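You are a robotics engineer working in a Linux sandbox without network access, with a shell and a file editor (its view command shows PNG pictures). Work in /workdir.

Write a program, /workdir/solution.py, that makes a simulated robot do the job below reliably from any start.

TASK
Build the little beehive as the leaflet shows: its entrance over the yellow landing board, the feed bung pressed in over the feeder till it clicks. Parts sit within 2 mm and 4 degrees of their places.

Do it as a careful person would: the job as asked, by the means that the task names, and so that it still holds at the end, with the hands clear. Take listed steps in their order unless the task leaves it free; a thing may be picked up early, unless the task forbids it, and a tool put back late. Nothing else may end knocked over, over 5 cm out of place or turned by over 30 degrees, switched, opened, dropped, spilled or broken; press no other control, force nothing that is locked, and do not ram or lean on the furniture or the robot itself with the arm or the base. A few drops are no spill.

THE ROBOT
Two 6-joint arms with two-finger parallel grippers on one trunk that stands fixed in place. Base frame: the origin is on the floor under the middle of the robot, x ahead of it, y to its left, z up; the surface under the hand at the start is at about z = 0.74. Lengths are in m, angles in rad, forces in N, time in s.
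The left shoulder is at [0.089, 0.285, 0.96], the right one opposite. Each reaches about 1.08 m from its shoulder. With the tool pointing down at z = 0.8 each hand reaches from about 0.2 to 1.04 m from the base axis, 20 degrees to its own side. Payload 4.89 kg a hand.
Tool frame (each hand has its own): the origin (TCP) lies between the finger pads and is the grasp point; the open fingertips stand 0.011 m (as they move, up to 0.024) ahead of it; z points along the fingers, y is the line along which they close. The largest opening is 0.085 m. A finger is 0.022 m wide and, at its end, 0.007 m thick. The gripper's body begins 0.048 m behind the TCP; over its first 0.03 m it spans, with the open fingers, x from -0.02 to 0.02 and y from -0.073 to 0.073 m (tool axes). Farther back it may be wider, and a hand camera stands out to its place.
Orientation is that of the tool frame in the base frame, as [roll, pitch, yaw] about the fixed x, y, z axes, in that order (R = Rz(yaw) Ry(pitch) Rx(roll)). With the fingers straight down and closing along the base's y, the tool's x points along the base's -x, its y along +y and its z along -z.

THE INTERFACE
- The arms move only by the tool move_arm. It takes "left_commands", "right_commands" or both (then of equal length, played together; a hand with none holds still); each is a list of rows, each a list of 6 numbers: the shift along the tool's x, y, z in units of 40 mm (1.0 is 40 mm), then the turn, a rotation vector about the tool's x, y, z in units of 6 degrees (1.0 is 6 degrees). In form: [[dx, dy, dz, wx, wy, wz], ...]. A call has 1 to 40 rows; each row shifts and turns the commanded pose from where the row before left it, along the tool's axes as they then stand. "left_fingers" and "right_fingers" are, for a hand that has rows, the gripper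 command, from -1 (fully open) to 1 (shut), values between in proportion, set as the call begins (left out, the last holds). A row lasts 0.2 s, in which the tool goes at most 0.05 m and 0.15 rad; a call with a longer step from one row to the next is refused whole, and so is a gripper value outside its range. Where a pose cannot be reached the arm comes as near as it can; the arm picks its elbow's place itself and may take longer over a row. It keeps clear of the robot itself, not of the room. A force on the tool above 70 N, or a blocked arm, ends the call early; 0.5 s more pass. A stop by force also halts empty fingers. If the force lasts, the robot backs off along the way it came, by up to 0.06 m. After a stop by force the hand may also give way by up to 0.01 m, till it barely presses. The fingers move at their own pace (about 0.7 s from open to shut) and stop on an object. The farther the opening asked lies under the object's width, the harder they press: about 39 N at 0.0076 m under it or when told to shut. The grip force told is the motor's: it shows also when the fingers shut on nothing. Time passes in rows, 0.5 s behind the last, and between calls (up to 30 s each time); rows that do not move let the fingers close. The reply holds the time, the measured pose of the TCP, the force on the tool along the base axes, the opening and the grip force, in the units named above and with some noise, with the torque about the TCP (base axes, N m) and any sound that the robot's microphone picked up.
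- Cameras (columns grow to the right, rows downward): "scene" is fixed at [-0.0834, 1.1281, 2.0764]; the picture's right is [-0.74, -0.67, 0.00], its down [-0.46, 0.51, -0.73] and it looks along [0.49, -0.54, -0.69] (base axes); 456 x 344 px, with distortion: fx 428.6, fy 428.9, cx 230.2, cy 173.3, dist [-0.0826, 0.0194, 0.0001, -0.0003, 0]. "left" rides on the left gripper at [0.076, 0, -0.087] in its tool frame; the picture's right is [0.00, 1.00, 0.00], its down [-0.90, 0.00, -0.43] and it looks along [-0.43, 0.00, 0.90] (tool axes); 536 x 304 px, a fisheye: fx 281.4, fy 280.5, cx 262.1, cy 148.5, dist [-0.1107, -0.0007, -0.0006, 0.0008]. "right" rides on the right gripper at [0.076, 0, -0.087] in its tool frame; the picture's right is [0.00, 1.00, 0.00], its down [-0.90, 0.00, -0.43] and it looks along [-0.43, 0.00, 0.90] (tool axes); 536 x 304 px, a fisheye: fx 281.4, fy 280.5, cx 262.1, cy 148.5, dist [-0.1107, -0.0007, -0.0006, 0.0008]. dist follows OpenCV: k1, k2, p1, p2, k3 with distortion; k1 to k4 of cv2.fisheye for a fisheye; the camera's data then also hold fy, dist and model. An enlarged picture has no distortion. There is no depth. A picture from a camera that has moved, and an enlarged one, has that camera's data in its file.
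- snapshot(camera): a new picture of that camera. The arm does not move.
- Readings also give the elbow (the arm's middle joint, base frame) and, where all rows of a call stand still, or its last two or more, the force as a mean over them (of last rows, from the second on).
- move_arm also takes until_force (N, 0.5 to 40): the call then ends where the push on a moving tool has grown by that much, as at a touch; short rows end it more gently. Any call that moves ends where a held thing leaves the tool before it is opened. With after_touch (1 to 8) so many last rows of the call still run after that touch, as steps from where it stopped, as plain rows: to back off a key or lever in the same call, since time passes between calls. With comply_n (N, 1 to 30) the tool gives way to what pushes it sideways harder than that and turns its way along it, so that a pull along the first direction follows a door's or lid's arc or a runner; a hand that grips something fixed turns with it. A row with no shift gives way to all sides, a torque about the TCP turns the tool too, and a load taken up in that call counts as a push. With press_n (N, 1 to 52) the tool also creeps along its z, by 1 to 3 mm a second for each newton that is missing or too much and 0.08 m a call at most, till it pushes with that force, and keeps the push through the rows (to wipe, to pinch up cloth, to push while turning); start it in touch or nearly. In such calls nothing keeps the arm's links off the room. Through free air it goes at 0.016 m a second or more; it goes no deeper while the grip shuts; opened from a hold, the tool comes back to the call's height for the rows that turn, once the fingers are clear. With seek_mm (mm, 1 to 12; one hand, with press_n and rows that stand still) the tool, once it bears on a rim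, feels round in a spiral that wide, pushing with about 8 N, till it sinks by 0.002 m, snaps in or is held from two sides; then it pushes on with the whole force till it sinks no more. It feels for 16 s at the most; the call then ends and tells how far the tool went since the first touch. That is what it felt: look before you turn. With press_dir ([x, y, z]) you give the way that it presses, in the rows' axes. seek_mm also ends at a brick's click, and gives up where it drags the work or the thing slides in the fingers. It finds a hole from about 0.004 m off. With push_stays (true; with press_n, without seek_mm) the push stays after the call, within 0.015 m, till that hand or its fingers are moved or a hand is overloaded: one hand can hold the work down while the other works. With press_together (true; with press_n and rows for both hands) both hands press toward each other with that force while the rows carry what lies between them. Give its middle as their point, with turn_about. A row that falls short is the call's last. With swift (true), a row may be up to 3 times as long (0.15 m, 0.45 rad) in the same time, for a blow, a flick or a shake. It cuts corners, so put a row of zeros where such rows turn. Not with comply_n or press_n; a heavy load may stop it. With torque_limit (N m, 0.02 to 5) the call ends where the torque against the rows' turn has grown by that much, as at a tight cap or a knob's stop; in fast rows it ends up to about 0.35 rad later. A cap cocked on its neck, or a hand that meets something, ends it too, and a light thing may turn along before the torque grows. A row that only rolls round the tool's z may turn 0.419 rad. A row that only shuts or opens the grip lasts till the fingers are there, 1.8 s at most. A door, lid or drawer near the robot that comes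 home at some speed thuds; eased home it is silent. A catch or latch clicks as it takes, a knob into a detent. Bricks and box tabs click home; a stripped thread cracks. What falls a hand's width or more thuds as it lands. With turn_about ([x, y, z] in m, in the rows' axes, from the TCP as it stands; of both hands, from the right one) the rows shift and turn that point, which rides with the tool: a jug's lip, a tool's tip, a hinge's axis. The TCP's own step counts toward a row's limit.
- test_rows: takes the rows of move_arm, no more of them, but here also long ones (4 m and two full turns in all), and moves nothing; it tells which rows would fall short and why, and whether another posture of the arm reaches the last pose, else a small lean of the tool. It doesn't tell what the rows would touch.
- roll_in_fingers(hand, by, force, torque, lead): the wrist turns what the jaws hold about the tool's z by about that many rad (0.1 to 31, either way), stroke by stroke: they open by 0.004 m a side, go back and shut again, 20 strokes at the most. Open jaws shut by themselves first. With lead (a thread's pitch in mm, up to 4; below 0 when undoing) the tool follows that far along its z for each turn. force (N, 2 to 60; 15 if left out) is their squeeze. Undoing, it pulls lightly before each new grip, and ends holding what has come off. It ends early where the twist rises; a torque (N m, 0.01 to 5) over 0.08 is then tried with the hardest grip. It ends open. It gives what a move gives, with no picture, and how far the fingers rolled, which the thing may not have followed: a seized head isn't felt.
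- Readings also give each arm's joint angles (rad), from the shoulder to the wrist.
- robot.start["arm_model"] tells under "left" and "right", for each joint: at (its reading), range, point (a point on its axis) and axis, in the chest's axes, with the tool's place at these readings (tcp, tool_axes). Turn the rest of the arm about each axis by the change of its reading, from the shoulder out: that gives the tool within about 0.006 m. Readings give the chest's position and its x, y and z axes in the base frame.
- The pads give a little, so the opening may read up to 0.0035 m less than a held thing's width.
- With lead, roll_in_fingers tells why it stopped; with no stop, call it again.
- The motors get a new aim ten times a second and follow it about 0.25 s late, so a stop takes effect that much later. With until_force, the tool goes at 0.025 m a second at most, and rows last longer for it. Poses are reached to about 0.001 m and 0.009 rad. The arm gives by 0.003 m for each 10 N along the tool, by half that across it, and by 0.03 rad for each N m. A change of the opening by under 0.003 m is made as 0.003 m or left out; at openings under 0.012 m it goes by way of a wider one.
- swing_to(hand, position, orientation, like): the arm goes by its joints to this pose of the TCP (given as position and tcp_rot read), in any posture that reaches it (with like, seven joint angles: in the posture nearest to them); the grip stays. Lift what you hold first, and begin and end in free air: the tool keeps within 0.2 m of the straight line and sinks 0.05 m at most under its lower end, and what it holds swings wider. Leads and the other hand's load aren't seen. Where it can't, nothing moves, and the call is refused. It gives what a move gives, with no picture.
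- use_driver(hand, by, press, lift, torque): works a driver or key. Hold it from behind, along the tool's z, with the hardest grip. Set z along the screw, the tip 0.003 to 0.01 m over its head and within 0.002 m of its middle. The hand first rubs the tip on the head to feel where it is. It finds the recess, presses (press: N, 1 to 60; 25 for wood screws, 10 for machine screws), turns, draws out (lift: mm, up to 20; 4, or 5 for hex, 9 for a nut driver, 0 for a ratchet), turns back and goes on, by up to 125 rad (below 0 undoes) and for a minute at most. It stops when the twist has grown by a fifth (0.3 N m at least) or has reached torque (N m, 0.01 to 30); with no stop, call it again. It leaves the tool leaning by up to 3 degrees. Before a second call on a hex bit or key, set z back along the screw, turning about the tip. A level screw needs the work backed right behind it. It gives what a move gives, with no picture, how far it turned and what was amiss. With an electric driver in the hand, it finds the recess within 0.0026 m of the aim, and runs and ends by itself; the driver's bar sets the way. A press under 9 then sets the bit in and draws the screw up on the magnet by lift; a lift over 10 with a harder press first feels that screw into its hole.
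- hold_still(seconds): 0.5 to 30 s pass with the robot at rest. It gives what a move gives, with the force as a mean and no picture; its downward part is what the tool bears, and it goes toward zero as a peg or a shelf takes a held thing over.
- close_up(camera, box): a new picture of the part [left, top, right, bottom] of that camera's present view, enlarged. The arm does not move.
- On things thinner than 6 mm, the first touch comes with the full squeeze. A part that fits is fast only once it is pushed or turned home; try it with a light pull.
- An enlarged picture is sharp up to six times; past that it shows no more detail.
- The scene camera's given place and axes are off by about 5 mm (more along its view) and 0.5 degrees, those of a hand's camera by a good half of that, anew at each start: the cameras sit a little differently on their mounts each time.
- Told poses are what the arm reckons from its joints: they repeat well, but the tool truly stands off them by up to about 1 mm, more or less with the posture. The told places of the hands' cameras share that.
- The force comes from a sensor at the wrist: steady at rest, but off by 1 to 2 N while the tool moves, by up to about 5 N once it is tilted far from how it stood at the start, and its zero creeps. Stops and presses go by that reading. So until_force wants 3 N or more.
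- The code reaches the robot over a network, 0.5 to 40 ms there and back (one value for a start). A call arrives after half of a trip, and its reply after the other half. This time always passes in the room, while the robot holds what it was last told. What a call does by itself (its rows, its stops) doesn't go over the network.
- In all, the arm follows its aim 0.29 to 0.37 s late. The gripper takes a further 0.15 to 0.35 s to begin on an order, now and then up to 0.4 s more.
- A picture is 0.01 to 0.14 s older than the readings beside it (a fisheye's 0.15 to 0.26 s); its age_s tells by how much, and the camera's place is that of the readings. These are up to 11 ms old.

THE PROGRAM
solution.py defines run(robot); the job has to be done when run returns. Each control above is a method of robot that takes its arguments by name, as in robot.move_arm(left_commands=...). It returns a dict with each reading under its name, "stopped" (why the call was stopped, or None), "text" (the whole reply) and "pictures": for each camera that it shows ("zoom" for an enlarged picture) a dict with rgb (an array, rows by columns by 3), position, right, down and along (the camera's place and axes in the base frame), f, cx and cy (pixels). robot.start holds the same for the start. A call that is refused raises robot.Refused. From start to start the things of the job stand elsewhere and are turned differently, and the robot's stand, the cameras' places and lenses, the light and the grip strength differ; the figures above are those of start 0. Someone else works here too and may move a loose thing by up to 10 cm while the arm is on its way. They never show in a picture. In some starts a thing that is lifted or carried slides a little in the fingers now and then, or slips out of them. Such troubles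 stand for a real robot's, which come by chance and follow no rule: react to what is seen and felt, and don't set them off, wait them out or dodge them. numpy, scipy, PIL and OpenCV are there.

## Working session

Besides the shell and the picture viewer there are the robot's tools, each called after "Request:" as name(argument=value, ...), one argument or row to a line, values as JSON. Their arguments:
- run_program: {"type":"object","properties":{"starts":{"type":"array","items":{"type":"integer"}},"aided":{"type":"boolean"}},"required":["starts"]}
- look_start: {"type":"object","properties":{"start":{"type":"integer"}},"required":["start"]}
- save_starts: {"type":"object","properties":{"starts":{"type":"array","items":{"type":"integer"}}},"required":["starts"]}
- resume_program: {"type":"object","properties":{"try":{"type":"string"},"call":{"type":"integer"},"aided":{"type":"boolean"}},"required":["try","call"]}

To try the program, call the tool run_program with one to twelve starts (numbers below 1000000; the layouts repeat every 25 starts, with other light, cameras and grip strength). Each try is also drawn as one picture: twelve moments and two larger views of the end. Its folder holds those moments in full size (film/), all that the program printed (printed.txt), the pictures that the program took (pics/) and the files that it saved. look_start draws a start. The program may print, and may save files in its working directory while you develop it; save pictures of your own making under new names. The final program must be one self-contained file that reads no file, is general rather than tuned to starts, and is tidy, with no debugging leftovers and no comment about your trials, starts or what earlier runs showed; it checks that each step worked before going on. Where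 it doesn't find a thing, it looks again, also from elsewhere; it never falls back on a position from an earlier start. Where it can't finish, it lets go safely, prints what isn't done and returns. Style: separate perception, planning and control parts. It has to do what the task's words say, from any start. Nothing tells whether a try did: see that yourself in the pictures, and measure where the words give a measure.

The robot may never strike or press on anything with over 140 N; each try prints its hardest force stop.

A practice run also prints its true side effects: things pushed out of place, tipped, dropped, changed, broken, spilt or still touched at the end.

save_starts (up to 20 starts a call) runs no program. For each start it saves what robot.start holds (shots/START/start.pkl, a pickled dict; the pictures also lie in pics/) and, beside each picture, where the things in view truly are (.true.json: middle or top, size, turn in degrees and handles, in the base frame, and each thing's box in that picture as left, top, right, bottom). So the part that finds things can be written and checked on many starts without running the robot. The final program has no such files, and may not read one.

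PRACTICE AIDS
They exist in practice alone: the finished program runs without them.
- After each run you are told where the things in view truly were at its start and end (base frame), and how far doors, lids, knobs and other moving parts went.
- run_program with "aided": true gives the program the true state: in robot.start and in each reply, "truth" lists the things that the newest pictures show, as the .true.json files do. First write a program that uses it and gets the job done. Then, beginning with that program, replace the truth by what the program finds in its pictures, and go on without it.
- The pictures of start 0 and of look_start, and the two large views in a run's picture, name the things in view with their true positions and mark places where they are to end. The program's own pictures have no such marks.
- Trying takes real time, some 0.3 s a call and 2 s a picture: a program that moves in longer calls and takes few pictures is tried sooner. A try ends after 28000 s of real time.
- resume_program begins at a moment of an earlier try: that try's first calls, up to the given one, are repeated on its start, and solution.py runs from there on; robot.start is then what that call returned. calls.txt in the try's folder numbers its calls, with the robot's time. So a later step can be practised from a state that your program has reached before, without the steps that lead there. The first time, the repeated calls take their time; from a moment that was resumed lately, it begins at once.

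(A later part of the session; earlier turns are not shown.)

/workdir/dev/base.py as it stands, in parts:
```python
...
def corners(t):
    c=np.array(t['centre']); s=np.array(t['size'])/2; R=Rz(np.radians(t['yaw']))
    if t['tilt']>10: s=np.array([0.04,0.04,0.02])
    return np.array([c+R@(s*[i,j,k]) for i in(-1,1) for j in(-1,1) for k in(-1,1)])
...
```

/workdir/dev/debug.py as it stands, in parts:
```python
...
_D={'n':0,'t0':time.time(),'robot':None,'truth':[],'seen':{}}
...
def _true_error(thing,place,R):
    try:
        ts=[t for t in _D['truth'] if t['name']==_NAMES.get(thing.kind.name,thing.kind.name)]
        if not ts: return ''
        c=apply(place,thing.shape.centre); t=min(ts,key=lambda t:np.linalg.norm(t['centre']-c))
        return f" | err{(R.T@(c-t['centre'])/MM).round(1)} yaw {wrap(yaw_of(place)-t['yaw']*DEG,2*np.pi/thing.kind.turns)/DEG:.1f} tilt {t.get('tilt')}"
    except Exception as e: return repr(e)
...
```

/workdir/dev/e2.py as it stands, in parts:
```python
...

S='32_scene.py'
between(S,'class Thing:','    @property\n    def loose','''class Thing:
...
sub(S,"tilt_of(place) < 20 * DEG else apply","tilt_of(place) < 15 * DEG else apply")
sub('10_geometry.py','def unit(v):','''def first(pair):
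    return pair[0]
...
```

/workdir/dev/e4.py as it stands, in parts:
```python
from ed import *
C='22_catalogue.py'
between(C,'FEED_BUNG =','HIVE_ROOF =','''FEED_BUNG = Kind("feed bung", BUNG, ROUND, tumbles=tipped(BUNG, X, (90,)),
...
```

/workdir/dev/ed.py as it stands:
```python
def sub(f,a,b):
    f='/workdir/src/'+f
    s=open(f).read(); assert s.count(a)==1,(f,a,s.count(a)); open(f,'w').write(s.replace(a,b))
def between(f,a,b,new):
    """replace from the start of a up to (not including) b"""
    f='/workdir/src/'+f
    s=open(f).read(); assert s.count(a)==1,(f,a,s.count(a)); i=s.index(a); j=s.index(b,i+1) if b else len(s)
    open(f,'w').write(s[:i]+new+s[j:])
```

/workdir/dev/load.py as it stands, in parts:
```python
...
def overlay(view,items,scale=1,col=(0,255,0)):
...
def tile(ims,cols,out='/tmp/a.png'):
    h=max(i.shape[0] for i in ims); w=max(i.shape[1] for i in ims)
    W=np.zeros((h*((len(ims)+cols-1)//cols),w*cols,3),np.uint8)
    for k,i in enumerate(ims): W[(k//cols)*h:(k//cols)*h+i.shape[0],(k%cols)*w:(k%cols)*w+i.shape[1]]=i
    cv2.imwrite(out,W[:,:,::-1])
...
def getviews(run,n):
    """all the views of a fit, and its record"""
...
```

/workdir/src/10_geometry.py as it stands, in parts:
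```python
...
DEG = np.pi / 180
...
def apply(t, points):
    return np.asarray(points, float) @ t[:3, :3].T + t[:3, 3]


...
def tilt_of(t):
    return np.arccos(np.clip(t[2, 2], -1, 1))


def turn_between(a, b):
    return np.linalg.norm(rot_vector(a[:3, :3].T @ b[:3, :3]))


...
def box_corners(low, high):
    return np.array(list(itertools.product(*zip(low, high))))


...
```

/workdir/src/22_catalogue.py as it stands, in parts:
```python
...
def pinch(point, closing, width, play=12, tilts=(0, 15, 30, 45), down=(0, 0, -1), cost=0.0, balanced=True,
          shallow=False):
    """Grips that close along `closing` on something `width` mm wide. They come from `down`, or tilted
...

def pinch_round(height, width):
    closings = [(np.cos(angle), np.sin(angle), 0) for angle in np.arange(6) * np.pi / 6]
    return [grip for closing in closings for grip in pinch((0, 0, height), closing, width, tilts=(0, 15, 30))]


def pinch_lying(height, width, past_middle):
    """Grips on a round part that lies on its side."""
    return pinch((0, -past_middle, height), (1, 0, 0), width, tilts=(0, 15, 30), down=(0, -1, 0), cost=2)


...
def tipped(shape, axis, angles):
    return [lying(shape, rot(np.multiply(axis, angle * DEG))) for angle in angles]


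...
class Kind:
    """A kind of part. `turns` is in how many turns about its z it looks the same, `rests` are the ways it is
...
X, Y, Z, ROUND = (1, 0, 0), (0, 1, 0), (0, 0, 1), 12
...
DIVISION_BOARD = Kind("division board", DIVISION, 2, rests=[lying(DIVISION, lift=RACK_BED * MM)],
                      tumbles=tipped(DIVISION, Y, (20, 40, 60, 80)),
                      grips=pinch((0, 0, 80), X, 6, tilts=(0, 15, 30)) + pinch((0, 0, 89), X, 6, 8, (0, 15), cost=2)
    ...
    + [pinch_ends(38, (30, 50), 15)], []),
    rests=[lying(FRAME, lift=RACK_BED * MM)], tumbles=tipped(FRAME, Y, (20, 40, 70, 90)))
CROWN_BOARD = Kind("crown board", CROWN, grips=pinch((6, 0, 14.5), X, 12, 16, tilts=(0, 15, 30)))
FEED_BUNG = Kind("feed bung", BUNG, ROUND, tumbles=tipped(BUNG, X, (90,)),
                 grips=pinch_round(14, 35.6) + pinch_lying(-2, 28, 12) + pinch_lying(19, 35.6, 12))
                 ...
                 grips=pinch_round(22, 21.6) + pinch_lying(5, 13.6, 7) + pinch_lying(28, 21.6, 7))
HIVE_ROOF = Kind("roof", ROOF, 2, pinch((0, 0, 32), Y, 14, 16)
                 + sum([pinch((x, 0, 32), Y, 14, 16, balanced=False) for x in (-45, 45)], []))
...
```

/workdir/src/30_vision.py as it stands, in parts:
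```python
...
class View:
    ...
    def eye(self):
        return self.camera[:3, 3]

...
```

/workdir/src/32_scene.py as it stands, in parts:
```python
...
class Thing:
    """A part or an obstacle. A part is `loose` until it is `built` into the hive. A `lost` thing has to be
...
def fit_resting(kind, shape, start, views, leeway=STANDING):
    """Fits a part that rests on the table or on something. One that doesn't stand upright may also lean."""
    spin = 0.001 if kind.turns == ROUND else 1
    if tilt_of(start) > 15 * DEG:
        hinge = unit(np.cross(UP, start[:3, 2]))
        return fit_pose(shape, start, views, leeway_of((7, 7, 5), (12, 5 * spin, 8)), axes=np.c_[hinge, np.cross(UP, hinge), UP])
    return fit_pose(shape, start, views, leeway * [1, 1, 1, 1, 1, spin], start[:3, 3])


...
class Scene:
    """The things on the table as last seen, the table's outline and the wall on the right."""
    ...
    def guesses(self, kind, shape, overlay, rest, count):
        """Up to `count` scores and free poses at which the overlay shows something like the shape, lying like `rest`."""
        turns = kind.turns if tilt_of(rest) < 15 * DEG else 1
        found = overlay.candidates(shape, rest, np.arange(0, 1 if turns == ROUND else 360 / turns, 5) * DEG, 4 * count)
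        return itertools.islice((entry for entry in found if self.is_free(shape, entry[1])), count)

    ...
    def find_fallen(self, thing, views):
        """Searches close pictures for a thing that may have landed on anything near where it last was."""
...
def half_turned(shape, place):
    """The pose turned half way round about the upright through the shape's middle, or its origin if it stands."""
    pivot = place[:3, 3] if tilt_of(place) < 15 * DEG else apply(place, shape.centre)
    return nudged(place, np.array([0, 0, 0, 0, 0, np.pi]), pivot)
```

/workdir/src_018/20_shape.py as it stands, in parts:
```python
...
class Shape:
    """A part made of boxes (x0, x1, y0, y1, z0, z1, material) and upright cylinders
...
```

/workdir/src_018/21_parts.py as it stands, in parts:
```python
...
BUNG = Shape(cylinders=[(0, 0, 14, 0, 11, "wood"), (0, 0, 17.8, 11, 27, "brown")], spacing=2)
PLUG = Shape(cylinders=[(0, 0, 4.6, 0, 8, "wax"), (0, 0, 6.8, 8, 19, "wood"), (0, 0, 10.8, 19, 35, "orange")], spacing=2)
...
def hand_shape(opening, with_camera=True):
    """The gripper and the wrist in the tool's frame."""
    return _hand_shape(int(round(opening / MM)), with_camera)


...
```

Request:
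run_program(
  starts=[35],
  aided=true,
)

```text
start 35: the program ran to its end; ended at 1966 s after 1013 calls; force stops 0; side effects: none; picture: runs/019_start35/film.png
truly, at the start (base frame, m): hive floor middle [0.964, 0.115, 0.75], turned -24.0 degrees; mesh screen middle [0.777, 0.013, 0.749], turned -97.0 degrees; hive body middle [0.976, 0.396, 0.795], turned 113.0 degrees; entrance slide middle [0.774, 0.578, 0.745], turned -111.0 degrees; division board middle [0.76, 0.254, 0.796], turned -83.0 degrees; wax frame middle [0.744, 0.391, 0.788], turned -83.0 degrees; wax frame middle [0.749, 0.345, 0.788], turned -83.0 degrees; wax frame middle [0.755, 0.3, 0.788], turned -83.0 degrees; fondant feeder middle [0.689, 0.147, 0.788], turned 46.0 degrees; crown board middle [0.754, -0.155, 0.755], turned -91.0 degrees; cell plug middle [0.784, -0.396, 0.757], turned 107.0 degrees; hive roof middle [0.924, -0.156, 0.764], turned -87.0 degrees; feed bung middle [0.841, -0.318, 0.753], turned -114.0 degrees; bung block middle [0.745, -0.325, 0.752], turned -90.0 degrees; frame rack middle [0.75, 0.341, 0.751], turned -83.0 degrees
truly, at the end (base frame, m): hive floor middle [0.739, 0.064, 0.75], turned 91.0 degrees; hive body middle [0.726, 0.063, 0.809], turned 91.0 degrees; division board middle [0.763, 0.211, 0.759], turned 96.0 degrees; wax frame middle [0.749, 0.336, 0.789], turned -84.0 degrees; wax frame middle [0.753, 0.303, 0.795], turned -84.0 degrees; crown board middle [0.72, 0.063, 0.875], turned 91.0 degrees; hive roof middle [0.72, 0.062, 0.892], turned -89.0 degrees; feed bung middle [0.917, -0.326, 0.753], turned -72.0 degrees; bung block middle [0.745, -0.325, 0.752], turned -90.0 degrees; frame rack middle [0.75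, 0.329, 0.751], turned -84.0 degrees
Trying again, as the feeder slipped out of the fingers
Trying again, as the entrance slide slipped out of the fingers
Trying again, as the division board slipped out of the fingers
Trying again, as there is no way to move the division board
Trying again, as there is no way to move the division board
Trying again, as the division board is not where it was
Trying again, as there is no way to move the division board
SKIPPING after there is no way to move the division board
Trying again, as the wax frame slipped out of the fingers
Trying again, as the wax frame is not where it was
Trying again, as the wax frame is not where it was
Trying again, as the wax frame is not to be seen
Trying again, as the wax frame is not to be seen
SKIPPING after the wax frame is not to be seen
Trying again, as the fingers met something on their way to the wax frame
Trying again, as the fingers met something on their way to the wax frame
Trying again, as the fingers met something on their way to the wax frame
Trying again, as the fingers met something on their way to the wax frame
Trying again, as the wax frame is not where it was
SKIPPING after the wax frame is not where it was
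Trying again, as the crown board slipped out of the fingers
Trying again, as the feed bung slipped out of the fingers
Trying again, as the fingers met something on their way to the feed bung
Trying again, as the fingers met something on their way to the feed bung
Trying again, as there is no way to move the feed bung
Trying again, as there is no way to move the feed bung
SKIPPING after there is no way to move the feed bung
Trying again, as the cell plug slipped out of the fingers
The hive is built.
```

```bash
cd /workdir; grep -vE 'bias|update (body|floor)|inspect' runs/019_start35/log.txt | cut -c1-175 | tail -n +11
```

```text
cams [-1.5 -3.6 -1.4 -0.1  0.3  0.2] [ 0.6  1.1 -0.3 -0.2  0.4 -0.2] 16 wall -0.63 real 107
site [0.72 0.06] 90
shift feeder right to [ 0.695 -0.45 ] cost 0.2
  #1 update feeder q0.37 d[ 0.2 -0.2 -0.1] r[ 0.  -0.  -0.2] | err[ 0.1  0.1 -0.1] yaw 0.2 tilt 0
  #2 grasped feeder q0.32 d[0.2 0.4 0.1] r[ 0.1 -0.   0.1] | err[0.1 0.4 0.3] yaw 0.1 tilt 0
DROPPING feeder
MISHAP the feeder slipped out of the fingers 84.7
  fallen feeder heights [0] [np.float64(0.28), np.float64(0.26), np.float64(0.06), np.float64(0.06)]
  #3 fallen h-0 tilt 0 feeder q0.28 d[  0.3   0.2 -44.8] r[ 0.1  0.2 -0.1] | err[ 0.2  0.1 -0.2] yaw 0.1 tilt 0
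shift feeder right to [ 0.695 -0.45 ] cost 0.2
  #4 update feeder q0.38 d[-0.4 -0.2 -0.1] r[ 0.  -0.   0.1] | err[-0.2 -0.  -0.3] yaw 0.2 tilt 0
  #5 grasped feeder q0.41 d[-0.4  0.2  0.1] r[ 0.  -0.   0.1] | err[-0.2  0.4  0.4] yaw 0.1 tilt 0
  #6 held 0.60* 0.60 0.61 feeder q0.60 d[ 0.2 -0.2  0.4] r[0.1 0.1 0.1] | err[-0.1 -0.1  0.2] yaw -0.0 tilt 0
shift mesh screen right to [ 0.87  -0.425] cost 0.1
  #7 update mesh screen q0.39 d[0.5 0.5 0.1] r[ 0.  -0.  -0.1] | err[0.  0.8 0.2] yaw -0.1 tilt 0
  #8 grasped mesh screen q0.47 d[-0.3 -0.1 -0. ] r[-0.   0.   0.2] | err[-1.1 -0.  -0.2] yaw -0.3 tilt 0
  #9 held 0.50* 0.50 0.52 mesh screen q0.50 d[ 0.3 -0.   0.2] r[ 0.2 -0.  -0. ] | err[-0.7  0.1 -0.3] yaw -0.3 tilt 0
shift floor left to [0.72 0.06] cost 2.7
  #11 grasped floor q0.50 d[ 0.6  0.8 -0.2] r[ 0. -0.  0.] | err[ 0.4 -0.1 -0. ] yaw -0.7 tilt 0
  #12 held 0.44* 0.44 0.44 floor q0.44 d[-0.5  0.   0.2] r[ 0.1 -0.   0.2] | err[-0.3  0.1  0.4] yaw -0.3 tilt 0
STEP mesh screen right tilt 0 cost 0.7 t=222.2
  #13 update mesh screen q0.43 d[-0.2 -0.3  0.1] r[-0.  -0.   0.5] | err[ 0.8 -0.3  0.1] yaw 0.5 tilt 0
  #14 grasped mesh screen q0.50 d[-0.5  0.7 -0. ] r[ 0.   0.  -0.3] | err[-0.8 -0.1 -0.1] yaw -0.3 tilt 0
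  #15 held 0.61* 0.61 0.61 mesh screen q0.61 d[-0.   0.1 -0.1] r[-0.1  0.   0. ] | err[-0.7 -0.1 -0.3] yaw 0.1 tilt 0
DROPPING mesh screen
  lowered: over 11.9 of 6, off [5.3 3.8] F [-0.7 -0.3  0. ]
  #17 held 0.34 0.62* 0.63 mesh screen q0.62 d[0.  0.1 5.3] r[-0.  0. -0.] | err[-0.8 -0.2 -0.6] yaw -0.4 tilt 0
  lowered: over 0.6 of 6, off [-0.   0.3] F [-0.1  0.2  0.7]
STEP body left tilt 0 cost 0.2 t=274.7
  #22 grasped body q0.42 d[ 0.2  0.9 -0. ] r[-0.   0.   0.1] | err[ 0.5 -0.4  0.1] yaw 0.1 tilt 0
  #23 held 0.45* 0.45 0.45 body q0.45 d[0.1 0.3 0.3] r[-0.4  0.1  0. ] | err[ 0.2 -0.3  0.7] yaw 0.4 tilt 0
DROPPING body
  lowered: over 12.4 of 6, off [4.3 3.5] F [0.2 0.4 0.8]
  #24 held 0.19 0.41* 0.44 body q0.41 d[-1.  -0.1  6.5] r[-0.3  0.8  0. ] | err[-0.2  0.1  0.1] yaw 0.3 tilt 1
  lowered: over 0.5 of 6, off [-0.4  0.1] F [ 1.1  0.2 -1. ]
STEP entrance slide right tilt 0 cost 2.2 t=345.4
  #26 update entrance slide q0.49 d[ 0.  -0.8  1.1] r[-4.2 -2.5 -0. ] | err[-0.1 -0.2  0.2] yaw -0.4 tilt 73
  #27 held 0.35 0.43* 0.43 entrance slide q0.43 d[ 0.2  0.6 -1.3] r[ 0.1 -0.3  0.3] | err[ 0.2  0.8 -1.5] yaw 0.2 tilt 73
DROPPING entrance slide
MISHAP the entrance slide slipped out of the fingers 379.9
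  fallen entrance slide heights [0] [np.float64(0.34), np.float64(0.21), np.float64(0.17), np.float64(0.12), np.float64(0.11), np.float64(0.1)]
  #28 fallen h-1 tilt 72 entrance slide q0.34 d[ 33.4  -0.6 -41.4] r[ 0.2  0.5 -5.9] | err[-0.3 -0.2  0.1] yaw 0.3 tilt 73
STEP entrance slide right tilt 0 cost 2.2 t=402.2
  #29 update entrance slide q0.58 d[ 0.3 -0.2 -0.1] r[-0.8 -1.4 -0.1] | err[-0.  -0.4 -0.1] yaw 0.2 tilt 73
  #30 held 0.37 0.44* 0.45 entrance slide q0.44 d[-1.  -0.1 -0.8] r[0.3 0.5 0.1] | err[-0.8  0.2 -0.8] yaw 0.1 tilt 73
  #31 held 0.38 0.46* 0.46 entrance slide q0.46 d[0.1 0.1 1.4] r[-0.1  3.4  0.1] | err[-1.3  0.3 -0. ] yaw 0.2 tilt 39
  #32 taker entrance slide q0.49 d[-0.   0.1 -0.5] r[-1.6  1.1  0.8] | err[ 0.3 -0.8  0.3] yaw 1.0 tilt 39
  #33 held 0.58* 0.58 0.58 entrance slide q0.58 d[0.2 0.3 0. ] r[-0.5 -0.  -0. ] | err[-0.9 -0.4 -1.2] yaw 0.3 tilt 1
  lowered: over 1.0 of 51, off [-0.5 -0. ] F [0.3 0.6 0.6]
STEP division board left tilt 0 cost 0.0 t=497.2
  #36 update division board q0.44 d[-0.  -0.3  0.1] r[ 0.  -0.  -0.1] | err[ 0.2 -0.5  0.7] yaw -0.1 tilt 0
  #37 grasped division board q0.52 d[-0.1  0.4 -0. ] r[ 0.  -0.  -0.3] | err[-0.3 -0.1 -0.7] yaw 0.1 tilt 0
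DROPPING division board
MISHAP the division board slipped out of the fingers 528.6
  fallen division board heights [0.    0.008 0.022] [np.float64(0.14), np.float64(0.13), np.float64(0.09), np.float64(0.09), np.float64(0.07), np.float64(0.06)]
  #38 fallen h18 tilt 32 division board q0.14 d[  8.7 -20.3 -37.4] r[31.5 -0.3 -1.6] | err[ 7.5 31.4 48.7] yaw -0.3 tilt 105
MISHAP there is no way to move the division board 546.8
  fallen division board heights [0.    0.016 0.018] [np.float64(0.2), np.float64(0.16), np.float64(0.15), np.float64(0.14), np.float64(0.13), np.float64(0.11)]
  #39 fallen h10 tilt 78 division board q0.20 d[ -9.8   2.8 -39.3] r[   9.   -68.9 -162.4] | err[-2.3 34.2  9.4] yaw 6.5 tilt 105
MISHAP there is no way to move the division board 578.4
  fallen division board heights [0.    0.006 0.008 0.01 ] [np.float64(0.11), np.float64(0.11), np.float64(0.11), np.float64(0.11), np.float64(0.09), np.float64(0.09)]
  #40 fallen h7 tilt 12 division board q0.09 d[77.  17.8 31.1] r[ 53.  -50.7 -83.7] | err[74.7 52.  40.4] yaw 83.7 tilt 105
  group floor q0.31 moved [-0.1 -0.3 -0. ]
  group rack q0.20 moved [ 0.3 -0.2  0.1]
  locate division board q0.16 (needs 0.14) [0.823 0.009 0.735]
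STEP division board left tilt 0 cost 0.3 t=650.3
  #41 update division board q0.03 d[ 11.4 -64.   12.9] r[ 4.8  3.  -6.3] | err[  70.6 -260.6   40.4] yaw 77.2 tilt 105
MISHAP the division board is not where it was 687.7
  fallen division board heights [-0.01  0.  ] [np.float64(0.09), np.float64(0.07), np.float64(0.06), np.float64(0.06), np.float64(0.05), np.float64(0.04)]
  #42 fallen h-8 tilt 7 division board q0.17 d[-75.7 -73.3  -2.8] r[  0.3  -5.8 -91.3] | err[ -16.5 -269.9   24.8] yaw -8.0 tilt 105
MISHAP there is no way to move the division board 709.5
SKIPPING there is no way to move the division board
STEP feeder right tilt 10 cost 0.7 t=719.5
  #43 update feeder q0.32 d[ 0.1  0.2 -0.1] r[-0.   0.   0.3] | err[-0.3  0.1 -0.1] yaw 0.0 tilt 0
  #44 grasped feeder q0.33 d[ 0.3 -0.5  0.1] r[ 0.1 -0.  -0.1] | err[ 0.6 -0.4  0.2] yaw 0.1 tilt 0
  #45 held 0.44* 0.47 0.47 feeder q0.44 d[-0.1  0.1 -0.3] r[-0.   0.  -0.2] | err[ 0.7 -0.1  0.9] yaw -0.2 tilt 0
  lowered: over 0.3 of 104, off [-0.7 -0. ] F [ 0.2  0.1 -1.6]
STEP wax frame left tilt 0 cost 0.0 t=764.7
  #48 update wax frame q0.38 d[-0.  -0.3  0.1] r[ 0.  -0.  -0.2] | err[-0.2 -0.5  0.8] yaw 0.0 tilt 0
  #49 grasped wax frame q0.49 d[-0.3 -0.5 -0. ] r[ 0.2 -0.   0.1] | err[-0.1  0.   0.2] yaw -0.1 tilt 0
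DROPPING wax frame
MISHAP the wax frame slipped out of the fingers 797.1
  fallen wax frame heights [0.    0.008 0.022] [np.float64(0.21), np.float64(0.13), np.float64(0.1), np.float64(0.09), np.float64(0.08), np.float64(0.05)]
  #50 fallen h22 tilt 0 wax frame q0.10 d[ -2.5  17.4 -31.7] r[-1.000e-01  3.000e-01  1.795e+02] | err[ 0.3 -8.6  7.6] yaw -0.6 tilt 27
  group floor q0.31 moved [-0.3 -0.6  0. ]
  group rack q0.14 moved [-0.2 -0.4  0. ]
  locate wax frame q0.06 (needs 0.30) [0.733 0.227 0.748]
  locate junk q0.17 (needs 0.14) [0.79  0.155 0.74 ]
  locate wax frame q0.15 (needs 0.14) [0.804 0.285 0.744]
STEP wax frame left tilt 0 cost 0.3 t=855.0
  #51 update wax frame q0.06 d[   1.2 -119.6    5.3] r[-2.1 13.   5.8] | err[  43.  -151.2   -6.5] yaw -83.4 tilt 27
MISHAP the wax frame is not where it was 891.1
  fallen wax frame heights [0.    0.002] [np.float64(0.05), np.float64(0.05), np.float64(0.04), np.float64(0.04)]
  #52 fallen h-0 tilt 0 wax frame q0.04 d[-96.6 -14.3  -2.7] r[-19.9  -0.9 171.5] | err[-54.7 -45.9 -14.5] yaw 83.4 tilt 27
  group floor q0.30 moved [0.1 0.5 0.1]
  group rack q0.12 moved [ 0.2 -0.3  0. ]
  locate junk q0.10 (needs 0.23) [0.818 0.036 0.74 ]
  locate wax frame q0.06 (needs 0.28) [0.809 0.158 0.748]
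  locate wax frame q0.17 (needs 0.14) [0.809 0.245 0.739]
STEP wax frame left tilt 0 cost 0.3 t=948.2
  #53 update wax frame q0.07 d[ 9.8 12.9  9.7] r[-5.8  9.8  6.7] | err[ 59.  -62.   -6.5] yaw -85.9 tilt 27
MISHAP the wax frame is not where it was 978.7
  fallen wax frame heights [-0.006  0.   ] [np.float64(0.06), np.float64(0.05), np.float64(0.03), np.float64(0.03), np.float64(0.03), np.float64(0.03)]
  #54 fallen h0 tilt 0 wax frame q0.03 d[-108.4   52.5    1.7] r[-15.9  -8.1 178.3] | err[-59.3 -22.4 -14.5] yaw 86.7 tilt 27
  group floor q0.29 moved [ 0.3 -0.1 -0.1]
  group rack q0.11 moved [ 0.9  0.  -0.1]
  locate junk q0.16 (needs 0.25) [0.824 0.029 0.74 ]
  locate wax frame q0.09 (needs 0.28) [0.806 0.193 0.748]
  locate wax frame q0.12 (needs 0.14) [0.813 0.264 0.746]
MISHAP the wax frame is not to be seen 1033.4
  fallen wax frame heights [-0.006  0.   ] [np.float64(0.04), np.float64(0.04), np.float64(0.03), np.float64(0.03), np.float64(0.03), np.float64(0.03)]
  #55 fallen h-6 tilt 0 wax frame q0.04 d[-100.1   -5.6   -4.3] r[-15.8  -7.4 174.4] | err[-51.  -80.5 -20.5] yaw 82.7 tilt 27
  group floor q0.31 moved [-0.  -0.4  0. ]
  group rack q0.13 moved [ 0.2 -0.2  0.1]
  locate junk q0.04 (needs 0.25) [0.738 0.183 0.74 ]
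  locate wax frame q0.05 (needs 0.29) [0.734 0.227 0.748]
  locate wax frame q0.06 (needs 0.14) [ 0.833 -0.457  0.735]
MISHAP the wax frame is not to be seen 1110.6
SKIPPING the wax frame is not to be seen
STEP wax frame left tilt 0 cost 0.0 t=1110.6
  #56 update wax frame q0.19 d[-0.6  6.4  0.1] r[ 0.  -0.  -0.1] | err[-0.4  3.5 -0.2] yaw -0.2 tilt 4
MISHAP the fingers met something on their way to the wax frame 1143.0
STEP wax frame left tilt 0 cost 1.2 t=1143.0
  #57 update wax frame q0.27 d[-0.2 -0.1  0.1] r[ 0. -0.  0.] | err[-0.6  3.4 -0.1] yaw -0.2 tilt 4
MISHAP the fingers met something on their way to the wax frame 1155.8
  group floor q0.29 moved [-0.6  0.6  0. ]
  group rack q0.14 moved [-0.3 -0.2  0.1]
  locate junk q0.08 (needs 0.27) [0.817 0.037 0.74 ]
  locate wax frame q0.07 (needs 0.29) [0.814 0.15  0.748]
  locate junk q0.08 (needs 0.14) [0.806 0.159 0.74 ]
STEP wax frame left tilt 0 cost 1.7 t=1188.2
  #58 update wax frame q0.27 d[0.2 0.1 0.1] r[ 0.  -0.  -0.1] | err[-0.4  3.5 -0.1] yaw -0.3 tilt 4
MISHAP the fingers met something on their way to the wax frame 1214.7
  group floor q0.29 moved [ 1.  -0.  -0.2]
  group rack q0.14 moved [ 0.3 -0.2  0.1]
  locate junk q0.17 (needs 0.24) [0.824 0.012 0.74 ]
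  locate wax frame q0.10 (needs 0.29) [0.806 0.194 0.748]
  locate junk q0.12 (needs 0.14) [0.813 0.17  0.74 ]
STEP wax frame left tilt 0 cost 1.7 t=1247.2
  #59 update wax frame q0.25 d[ 0.  -0.2  0.1] r[ 0.  -0.  -0.1] | err[-0.3  3.4  0. ] yaw -0.4 tilt 4
MISHAP the fingers met something on their way to the wax frame 1277.4
  group floor q0.31 moved [-0.4 -0.6  0.1]
  group rack q0.17 moved [-0.1 -0.4  0. ]
  locate junk q0.04 (needs 0.25) [0.728 0.178 0.74 ]
  locate wax frame q0.06 (needs 0.29) [0.734 0.226 0.748]
  locate junk q0.08 (needs 0.14) [0.747 0.23  0.74 ]
STEP wax frame left tilt 15 cost 1.7 t=1310.0
  #60 update wax frame q0.13 d[-0.1 -0.1  0.1] r[ 0.  -0.   0.1] | err[-0.5  3.3  0.1] yaw -0.3 tilt 4
MISHAP the wax frame is not where it was 1334.5
SKIPPING the wax frame is not where it was
STEP wax frame left tilt 0 cost 3.4 t=1338.5
  #61 update wax frame q0.34 d[0.1 0.  0. ] r[0.  0.  0.3] | err[ 0.2 -0.1  0.9] yaw -0.1 tilt 0
  #62 grasped wax frame q0.62 d[ 0.5  0.4 -0. ] r[-0.  -0.   0.1] | err[0.3 0.3 0.1] yaw -0.2 tilt 0
  #63 held 0.59 0.78* 0.78 wax frame q0.78 d[-1.4 -0.1  1.1] r[ 0.1 -0.1  0.1] | err[-1.5 -0.2  0.2] yaw -0.5 tilt 0
  lowered: over -2.1 of 88, off [-0.1  0.8] F [-0.1  0.7  0.5]
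STEP crown board right tilt 0 cost 0.9 t=1381.0
  #67 update crown board q0.53 d[-0.5  0.3 -0. ] r[ 0.  -0.   0.1] | err[ 0.1 -0.2 -0.1] yaw 0.0 tilt 0
  #68 grasped crown board q0.62 d[-0.1 -0.3  0. ] r[0.1 0.  0.2] | err[-0.2  0.4  0.1] yaw -0.2 tilt 0
  #69 held 0.21 0.44* 0.44 crown board q0.44 d[-0.1 -0.1  4.8] r[0.3 0.3 0.1] | err[-0.  -0.  -0.4] yaw 0.2 tilt 0
DROPPING crown board
MISHAP the crown board slipped out of the fingers 1441.7
  fallen crown board heights [0.    0.124] [np.float64(0.34), np.float64(0.34), np.float64(0.18), np.float64(0.17), np.float64(0.17), np.float64(0.16)]
  #70 fallen h123 tilt 0 crown board q0.34 d[  0.4   0.  -12.1] r[0.  0.  0.1] | err[ 0.6 -0.6 -0.2] yaw -0.2 tilt 0
STEP crown board left tilt 0 cost 0.0 t=1471.0
  #71 update crown board q0.40 d[ 0.2  0.2 -0. ] r[-0.   0.   0.1] | err[ 0.8 -0.4 -0.2] yaw -0.0 tilt 0
  #72 grasped crown board q0.51 d[ 0.1  0.2 -0.1] r[0.1 0.  0.3] | err[-0.7 -0.1  0.1] yaw -0.4 tilt 0
  #73 held 0.58* 0.58 0.58 crown board q0.58 d[-0.   0.1  0.4] r[0.1 0.1 0.1] | err[-0.3 -0.1 -0.2] yaw -0.4 tilt 0
  lowered: over 0.2 of 4, off [-0.8 -0.4] F [ 0.1  0.5 -1. ]
STEP feed bung right tilt 0 cost 1.7 t=1507.6
  #75 update feed bung q0.49 d[-0.3  0.3 -0.2] r[ 0. -0. -0.] | err[ 0.1 -0.5 -0.5] yaw -6.0 tilt 0
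  #76 grasped feed bung q0.39 d[-1.   0.5  0. ] r[ 0.   0.  -0.2] | err[-1.5  0.6  1.5] yaw -5.8 tilt 0
DROPPING feed bung
MISHAP the feed bung slipped out of the fingers 1541.7
  fallen feed bung heights [0] [np.float64(0.06), np.float64(0.05), np.float64(0.02), np.float64(0.01), np.float64(0.01), np.float64(0.0)]
  #77 fallen h-1 tilt 86 feed bung q0.06 d[ 78.8   5.6 -46.7] r[ 13.8 115.7 123.5] | err[ 3.4 12.4  2.9] yaw -1.8 tilt 180
  group floor q0.39 moved [ 0.7 -0.7 -0.1]
  group rack q0.05 moved [ 1.3 -0.  -0.1]
  locate junk q0.08 (needs 0.27) [0.82 0.03 0.74]
  locate junk q0.08 (needs 0.14) [0.8   0.185 0.74 ]
  locate junk q0.08 (needs 0.14) [0.8   0.185 0.74 ]
  locate feed bung q0.33 (needs 0.14) [0.806 0.226 0.75 ]
shift feed bung left to [0.795 0.539] cost 4.4
  #78 update feed bung q0.31 d[ 0.6 -1.6  2.5] r[ 0.3 -5.8 -2.6] | err[-97.2 550.9   1.9] yaw 12.5 tilt 180
MISHAP the fingers met something on their way to the feed bung 1639.0
shift feed bung left to [0.795 0.539] cost 3.9
  #79 update feed bung q0.32 d[0.5 0.4 1.8] r[ 0.1 -5.7 -1.9] | err[-96.7 551.2   3.7] yaw 10.6 tilt 180
MISHAP the fingers met something on their way to the feed bung 1673.7
  group floor q0.34 moved [ 0.   0.2 -0.1]
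  group rack q0.06 moved [-3.  -0.1  0.1]
  locate junk q0.12 (needs 0.24) [0.84  0.012 0.74 ]
  locate junk q0.07 (needs 0.14) [0.847 0.016 0.74 ]
  locate junk q0.07 (needs 0.14) [0.847 0.016 0.74 ]
MISHAP there is no way to move the feed bung 1707.1
  fallen feed bung heights [-0.004  0.   ] [np.float64(0.18), np.float64(0.14), np.float64(0.13), np.float64(0.12), np.float64(0.08), np.float64(0.07)]
  #80 fallen h-9 tilt 82 feed bung q0.18 d[ 1.4  2.4 -4.6] r[-0.9 -4.6 -1.6] | err[-97.4 552.2  -5.1] yaw -14.5 tilt 180
MISHAP there is no way to move the feed bung 1747.3
SKIPPING there is no way to move the feed bung
STEP cell plug right tilt 0 cost 1.2 t=1765.7
  #81 update cell plug q0.57 d[-0.4  0.7  0. ] r[-0. -0. -0.] | err[ 0.4  0.3 -0.4] yaw 13.0 tilt 0
  #82 grasped cell plug q0.47 d[-0.8  0.   0. ] r[-0.1 -0.   0.2] | err[-0.5  0.4  1.4] yaw 12.8 tilt 0
DROPPING cell plug
MISHAP the cell plug slipped out of the fingers 1796.9
  fallen cell plug heights [0] [np.float64(0.34), np.float64(0.34), np.float64(0.08), np.float64(0.04), np.float64(0.03), np.float64(0.02)]
  #83 fallen h-0 tilt 0 cell plug q0.34 d[  0.3   1.2 -39.4] r[-0. -0. -0.] | err[0.4 0.4 0.4] yaw -14.2 tilt 0
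STEP cell plug right tilt 0 cost 1.2 t=1819.7
  #84 update cell plug q0.52 d[-0.3  0.1 -0.1] r[-0. -0. -0.] | err[0.1 0.4 0.4] yaw -14.2 tilt 0
  #85 grasped cell plug q0.44 d[-0.7 -0.3  0. ] r[ 0.1 -0.   0.3] | err[-0.2  0.8  0.7] yaw -14.5 tilt 1
  #86 held 0.39* 0.40 0.40 cell plug q0.39 d[ 0.1 -0.3 -0.1] r[ 0.6 -0.1 -0. ] | err[-0.7  0.9 -0.2] yaw -14.5 tilt 1
  #87 update crown board q0.52 d[-0.1 -0.3  0.1] r[-0.  -0.   0.1] | err[ 0.1 -0.2 -0.1] yaw 0.6 tilt 0
  lowered: over -0.0 of 19, off [-0.   0.9] F [0.1 0.6 1.6]
STEP roof right tilt 15 cost 1.2 t=1864.8
  #89 update crown board q0.38 d[-0.5  0.8 -0.1] r[-0.   0.  -0.1] | err[-0.4  0.6 -0.2] yaw 0.5 tilt 0
  #90 update roof q0.50 d[-0.1  0.2 -0.1] r[-0. -0. -0.] | err[-0.2  0.  -1.2] yaw 0.2 tilt 0
  #91 grasped roof q0.45 d[0.  1.3 0. ] r[ 0.2 -0.  -0.1] | err[-0.2  1.   1.2] yaw 0.3 tilt 0
  #92 held 0.21 0.53* 0.54 roof q0.53 d[-1.2 -0.4  4.4] r[ 0.3 -0.3  0.2] | err[0.3 0.4 0.6] yaw -0.6 tilt 0
DROPPING roof
  lowered: over 30.0 of 22, off [9.7 8.2] F [0.3 0.9 0.6]
  #93 held 0.17 0.44 0.50* roof q0.50 d[ 1.2 -1.5 -3.6] r[ 1.8 -4.9  0.2] | err[  0.9  -2.7 -13.2] yaw -0.1 tilt 8
  lowered: over 23.0 of 22, off [-0.5  0.1] F [ 0.1 -0.5  0.8]
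  #94 held 0.22 0.40* 0.43 roof q0.40 d[-0.1  0.  -4.5] r[-0.6  2.  -0.2] | err[  2.8  -1.2 -18.6] yaw -0.1 tilt 4
  lowered: over 29.1 of 22, off [0.8 0.4] F [ 1.  -1.1  1.3]
  #95 held 0.25 0.24 0.39* roof q0.39 d[-0.4  0.1 -6. ] r[  0.8 -12.4  -0.5] | err[  2.8  -0.2 -24.8] yaw -0.1 tilt 6
  lowered: over 33.3 of 22, off [-2.2 -0.8] F [-0.6 -1.9  0.7]
  #96 held 0.05 0.28 0.45* roof q0.45 d[-4.5  0.1  6.9] r[-0.9 -6.9 -0.6] | err[  2.8  -0.1 -18.8] yaw -0.6 tilt 4
  lowered: over 17.5 of 22, off [-0.6  0.6] F [-0.6  0.1  1.4]
  #97 held 0.14 0.38 0.51* roof q0.51 d[-5.8  0.8 19. ] r[ 0.2 -1.4  0.2] | err[-1.   0.5  0.6] yaw -0.6 tilt 2
  lowered: over -0.6 of 22, off [ 1.9 -1.3] F [-0.9  2.  -0.2]
```

```bash
cd /workdir/dev; cat > v1.py <<'E'
from load import *
ims=[]
for n in map(int,sys.argv[2:]):
    vs,kind,before,after,d=getviews(sys.argv[1],n)
    for v in vs[:3]:
        v.hidden=v.hidden[:1]; ims.append(overlay(v,[(kind.shape,after)],1))
tile(ims,3)
E
python3 v1.py 019_start35 38 50 77 78
```

```text
(no output)
```

View /tmp/a.png

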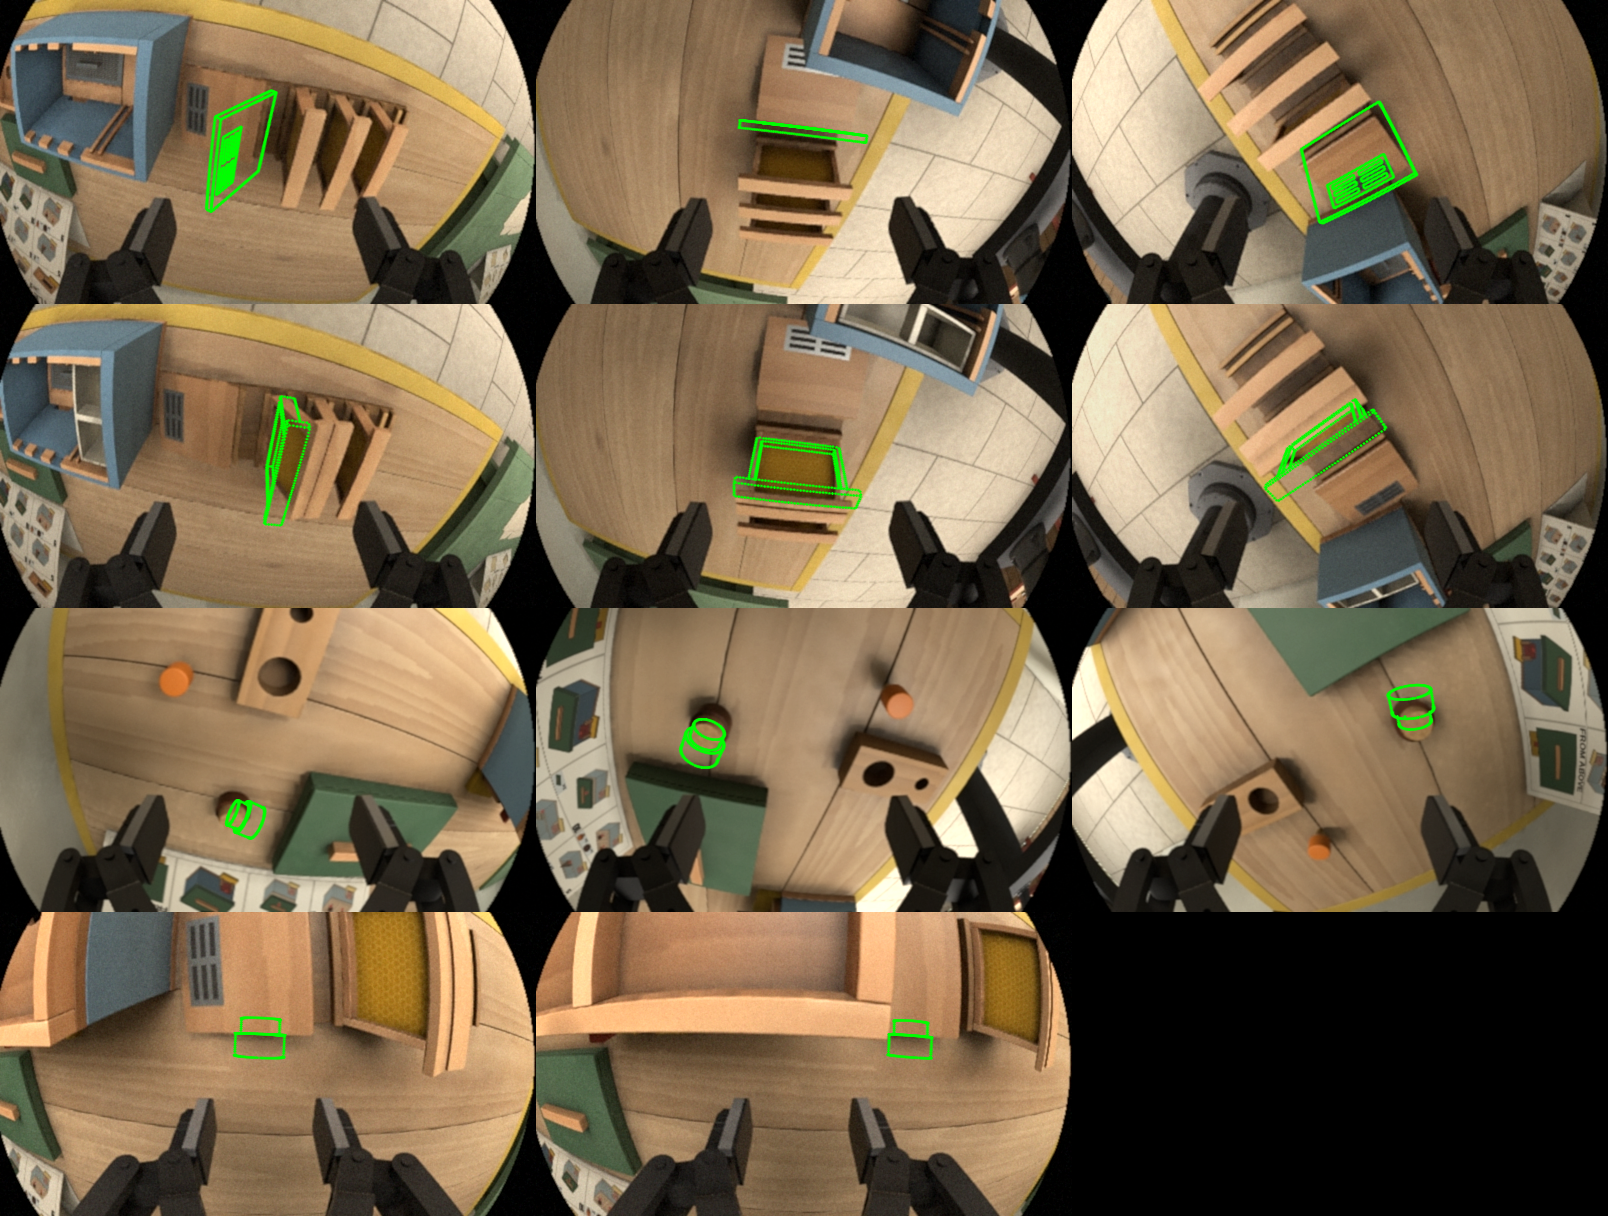

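```bash
cd /workdir/dev; cat > e5.py <<'E'
from ed import *
C='22_catalogue.py'
sub(C,"(20, 40, 60, 80))","(15, 30, 50, 75, 105, 90))")
sub(C,"(20, 40, 70, 90))","(15, 27, 45, 75, 105, 90))")
between(C,'FEED_BUNG =','HIVE_ROOF =','''FEED_BUNG = Kind("feed bung", BUNG, ROUND, tumbles=tipped(BUNG, X, (180, 90)),
                 grips=pinch_round(14, 35.6) + pinch_round(8, 28, Z, 2) + pinch_lying(-2, 28, 12) + pinch_lying(19, 35.6, 12))
CELL_PLUG = Kind("cell plug", PLUG, ROUND, tumbles=tipped(PLUG, X, (180, 72, 90)),
                 grips=pinch_round(22, 21.6) + pinch_round(16, 13.6, Z, 2) + pinch_lying(5, 13.6, 7) + pinch_lying(28, 21.6, 7))
''')
between(C,'def pinch_round','def pinch_lying','''def pinch_round(height, width, down=(0, 0, -1), cost=0.0):
    closings = [(np.cos(angle), np.sin(angle), 0) for angle in np.arange(6) * np.pi / 6]
    return [grip for closing in closings for grip in pinch((0, 0, height), closing, width, 12, (0, 15, 30), down, cost)]


''')
S='32_scene.py'
sub(S,"    if tilt_of(start) > 15 * DEG:\n        hinge","    if leans(start):\n        hinge")
sub(S,"kind.turns if tilt_of(rest) < 15 * DEG else 1","1 if leans(rest) else kind.turns")
sub(S,"pivot = place[:3, 3] if tilt_of(place) < 15 * DEG else apply(place, shape.centre)","pivot = apply(place, shape.centre) if leans(place) else place[:3, 3]")
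sub('10_geometry.py','def turn_between','''def leans(t):
    """Whether the pose is neither upright nor upside down."""
    return abs(t[2, 2]) < np.cos(10 * DEG)


def turn_between''')
E
python3 e5.py; cat > ff.py <<'E'
from load import *
import load,time
def case(run,n):
    vs,kind,before,after,d=getviews(run,n)
    sc=Scene()
    for b,l,h,p in d['hidden'][1:]:
        sh=Shape([(0,1,0,1,0,1,'wood')]); sh.low,sh.high=l,h; sh.corners=box_corners(l.min(0),h.max(0)); sh.centre=sh.corners.mean(0)
        sc.things.append(Thing(Kind('x',sh),p))
    th=Thing(kind,before); th.lost=True; sc.things.append(th)
    for v in vs: v.hidden[0]=(hand_shape(v.opening,False),v.tool)
    return vs,sc,th,d
if __name__=='__main__':
    ims=[]
    for n in map(int,sys.argv[2:]):
        vs,sc,th,d=case(sys.argv[1],n); t0=time.time()
        def df(tag,thing,place,views,q,*a):
            load._D['truth']=d['truth']; print(n,tag,round(q,2),load._true_error(thing,place,np.eye(3)))
            for v in views[:3]: ims.append(overlay(v,[(thing.shape,place)],1))
        load.dbg_fit=df
        sc.find_fallen(th,vs); print(f'{time.time()-t0:.0f}s')
    tile(ims,3)
E
python3 ff.py 019_start35 38 39 50 77 3 28 70 83
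```

```text
  fallen division board heights [0.    0.008 0.022] [np.float64(0.15), np.float64(0.14), np.float64(0.11), np.float64(0.1), np.float64(0.08), np.float64(0.07)]
38 fallen h24 tilt 32 0.15  | err[ 6.9 27.6 54.7] yaw -0.4 tilt 105
8s
  fallen division board heights [0.    0.016 0.018] [np.float64(0.31), np.float64(0.16), np.float64(0.14), np.float64(0.12), np.float64(0.09), np.float64(0.09)]
39 fallen h-0 tilt 104 0.31  | err[ 0.5 -0.3 -0.4] yaw 1.3 tilt 105
8s
  fallen wax frame heights [0.    0.008 0.022] [np.float64(0.15), np.float64(0.13), np.float64(0.11), np.float64(0.11), np.float64(0.1), np.float64(0.09)]
50 fallen h-0 tilt 25 0.11  | err[-82.6 -44.9 -15.1] yaw 82.7 tilt 27
6s
  fallen feed bung heights [0] [np.float64(0.23), np.float64(0.06), np.float64(0.05), np.float64(0.02), np.float64(0.02), np.float64(0.01)]
77 fallen h0 tilt 180 0.23  | err[ 0.2 -0.4  0.8] yaw 12.0 tilt 180
3s
  fallen feeder heights [0] [np.float64(0.28), np.float64(0.26), np.float64(0.06), np.float64(0.06)]
3 fallen h-0 tilt 0 0.28  | err[ 0.2  0.1 -0.2] yaw 0.1 tilt 0
2s
  fallen entrance slide heights [0] [np.float64(0.34), np.float64(0.21), np.float64(0.17), np.float64(0.12), np.float64(0.11), np.float64(0.1)]
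28 fallen h-1 tilt 72 0.34  | err[-0.3 -0.2  0.1] yaw 0.3 tilt 73
8s
  fallen crown board heights [0.    0.124] [np.float64(0.34), np.float64(0.34), np.float64(0.18), np.float64(0.17), np.float64(0.17), np.float64(0.16)]
70 fallen h123 tilt 0 0.34  | err[ 0.6 -0.6 -0.2] yaw -0.2 tilt 0
5s
  fallen cell plug heights [0] [np.float64(0.34), np.float64(0.34), np.float64(0.08), np.float64(0.04), np.float64(0.04), np.float64(0.03)]
83 fallen h-0 tilt 0 0.34  | err[0.4 0.4 0.4] yaw -14.2 tilt 0
3s
```

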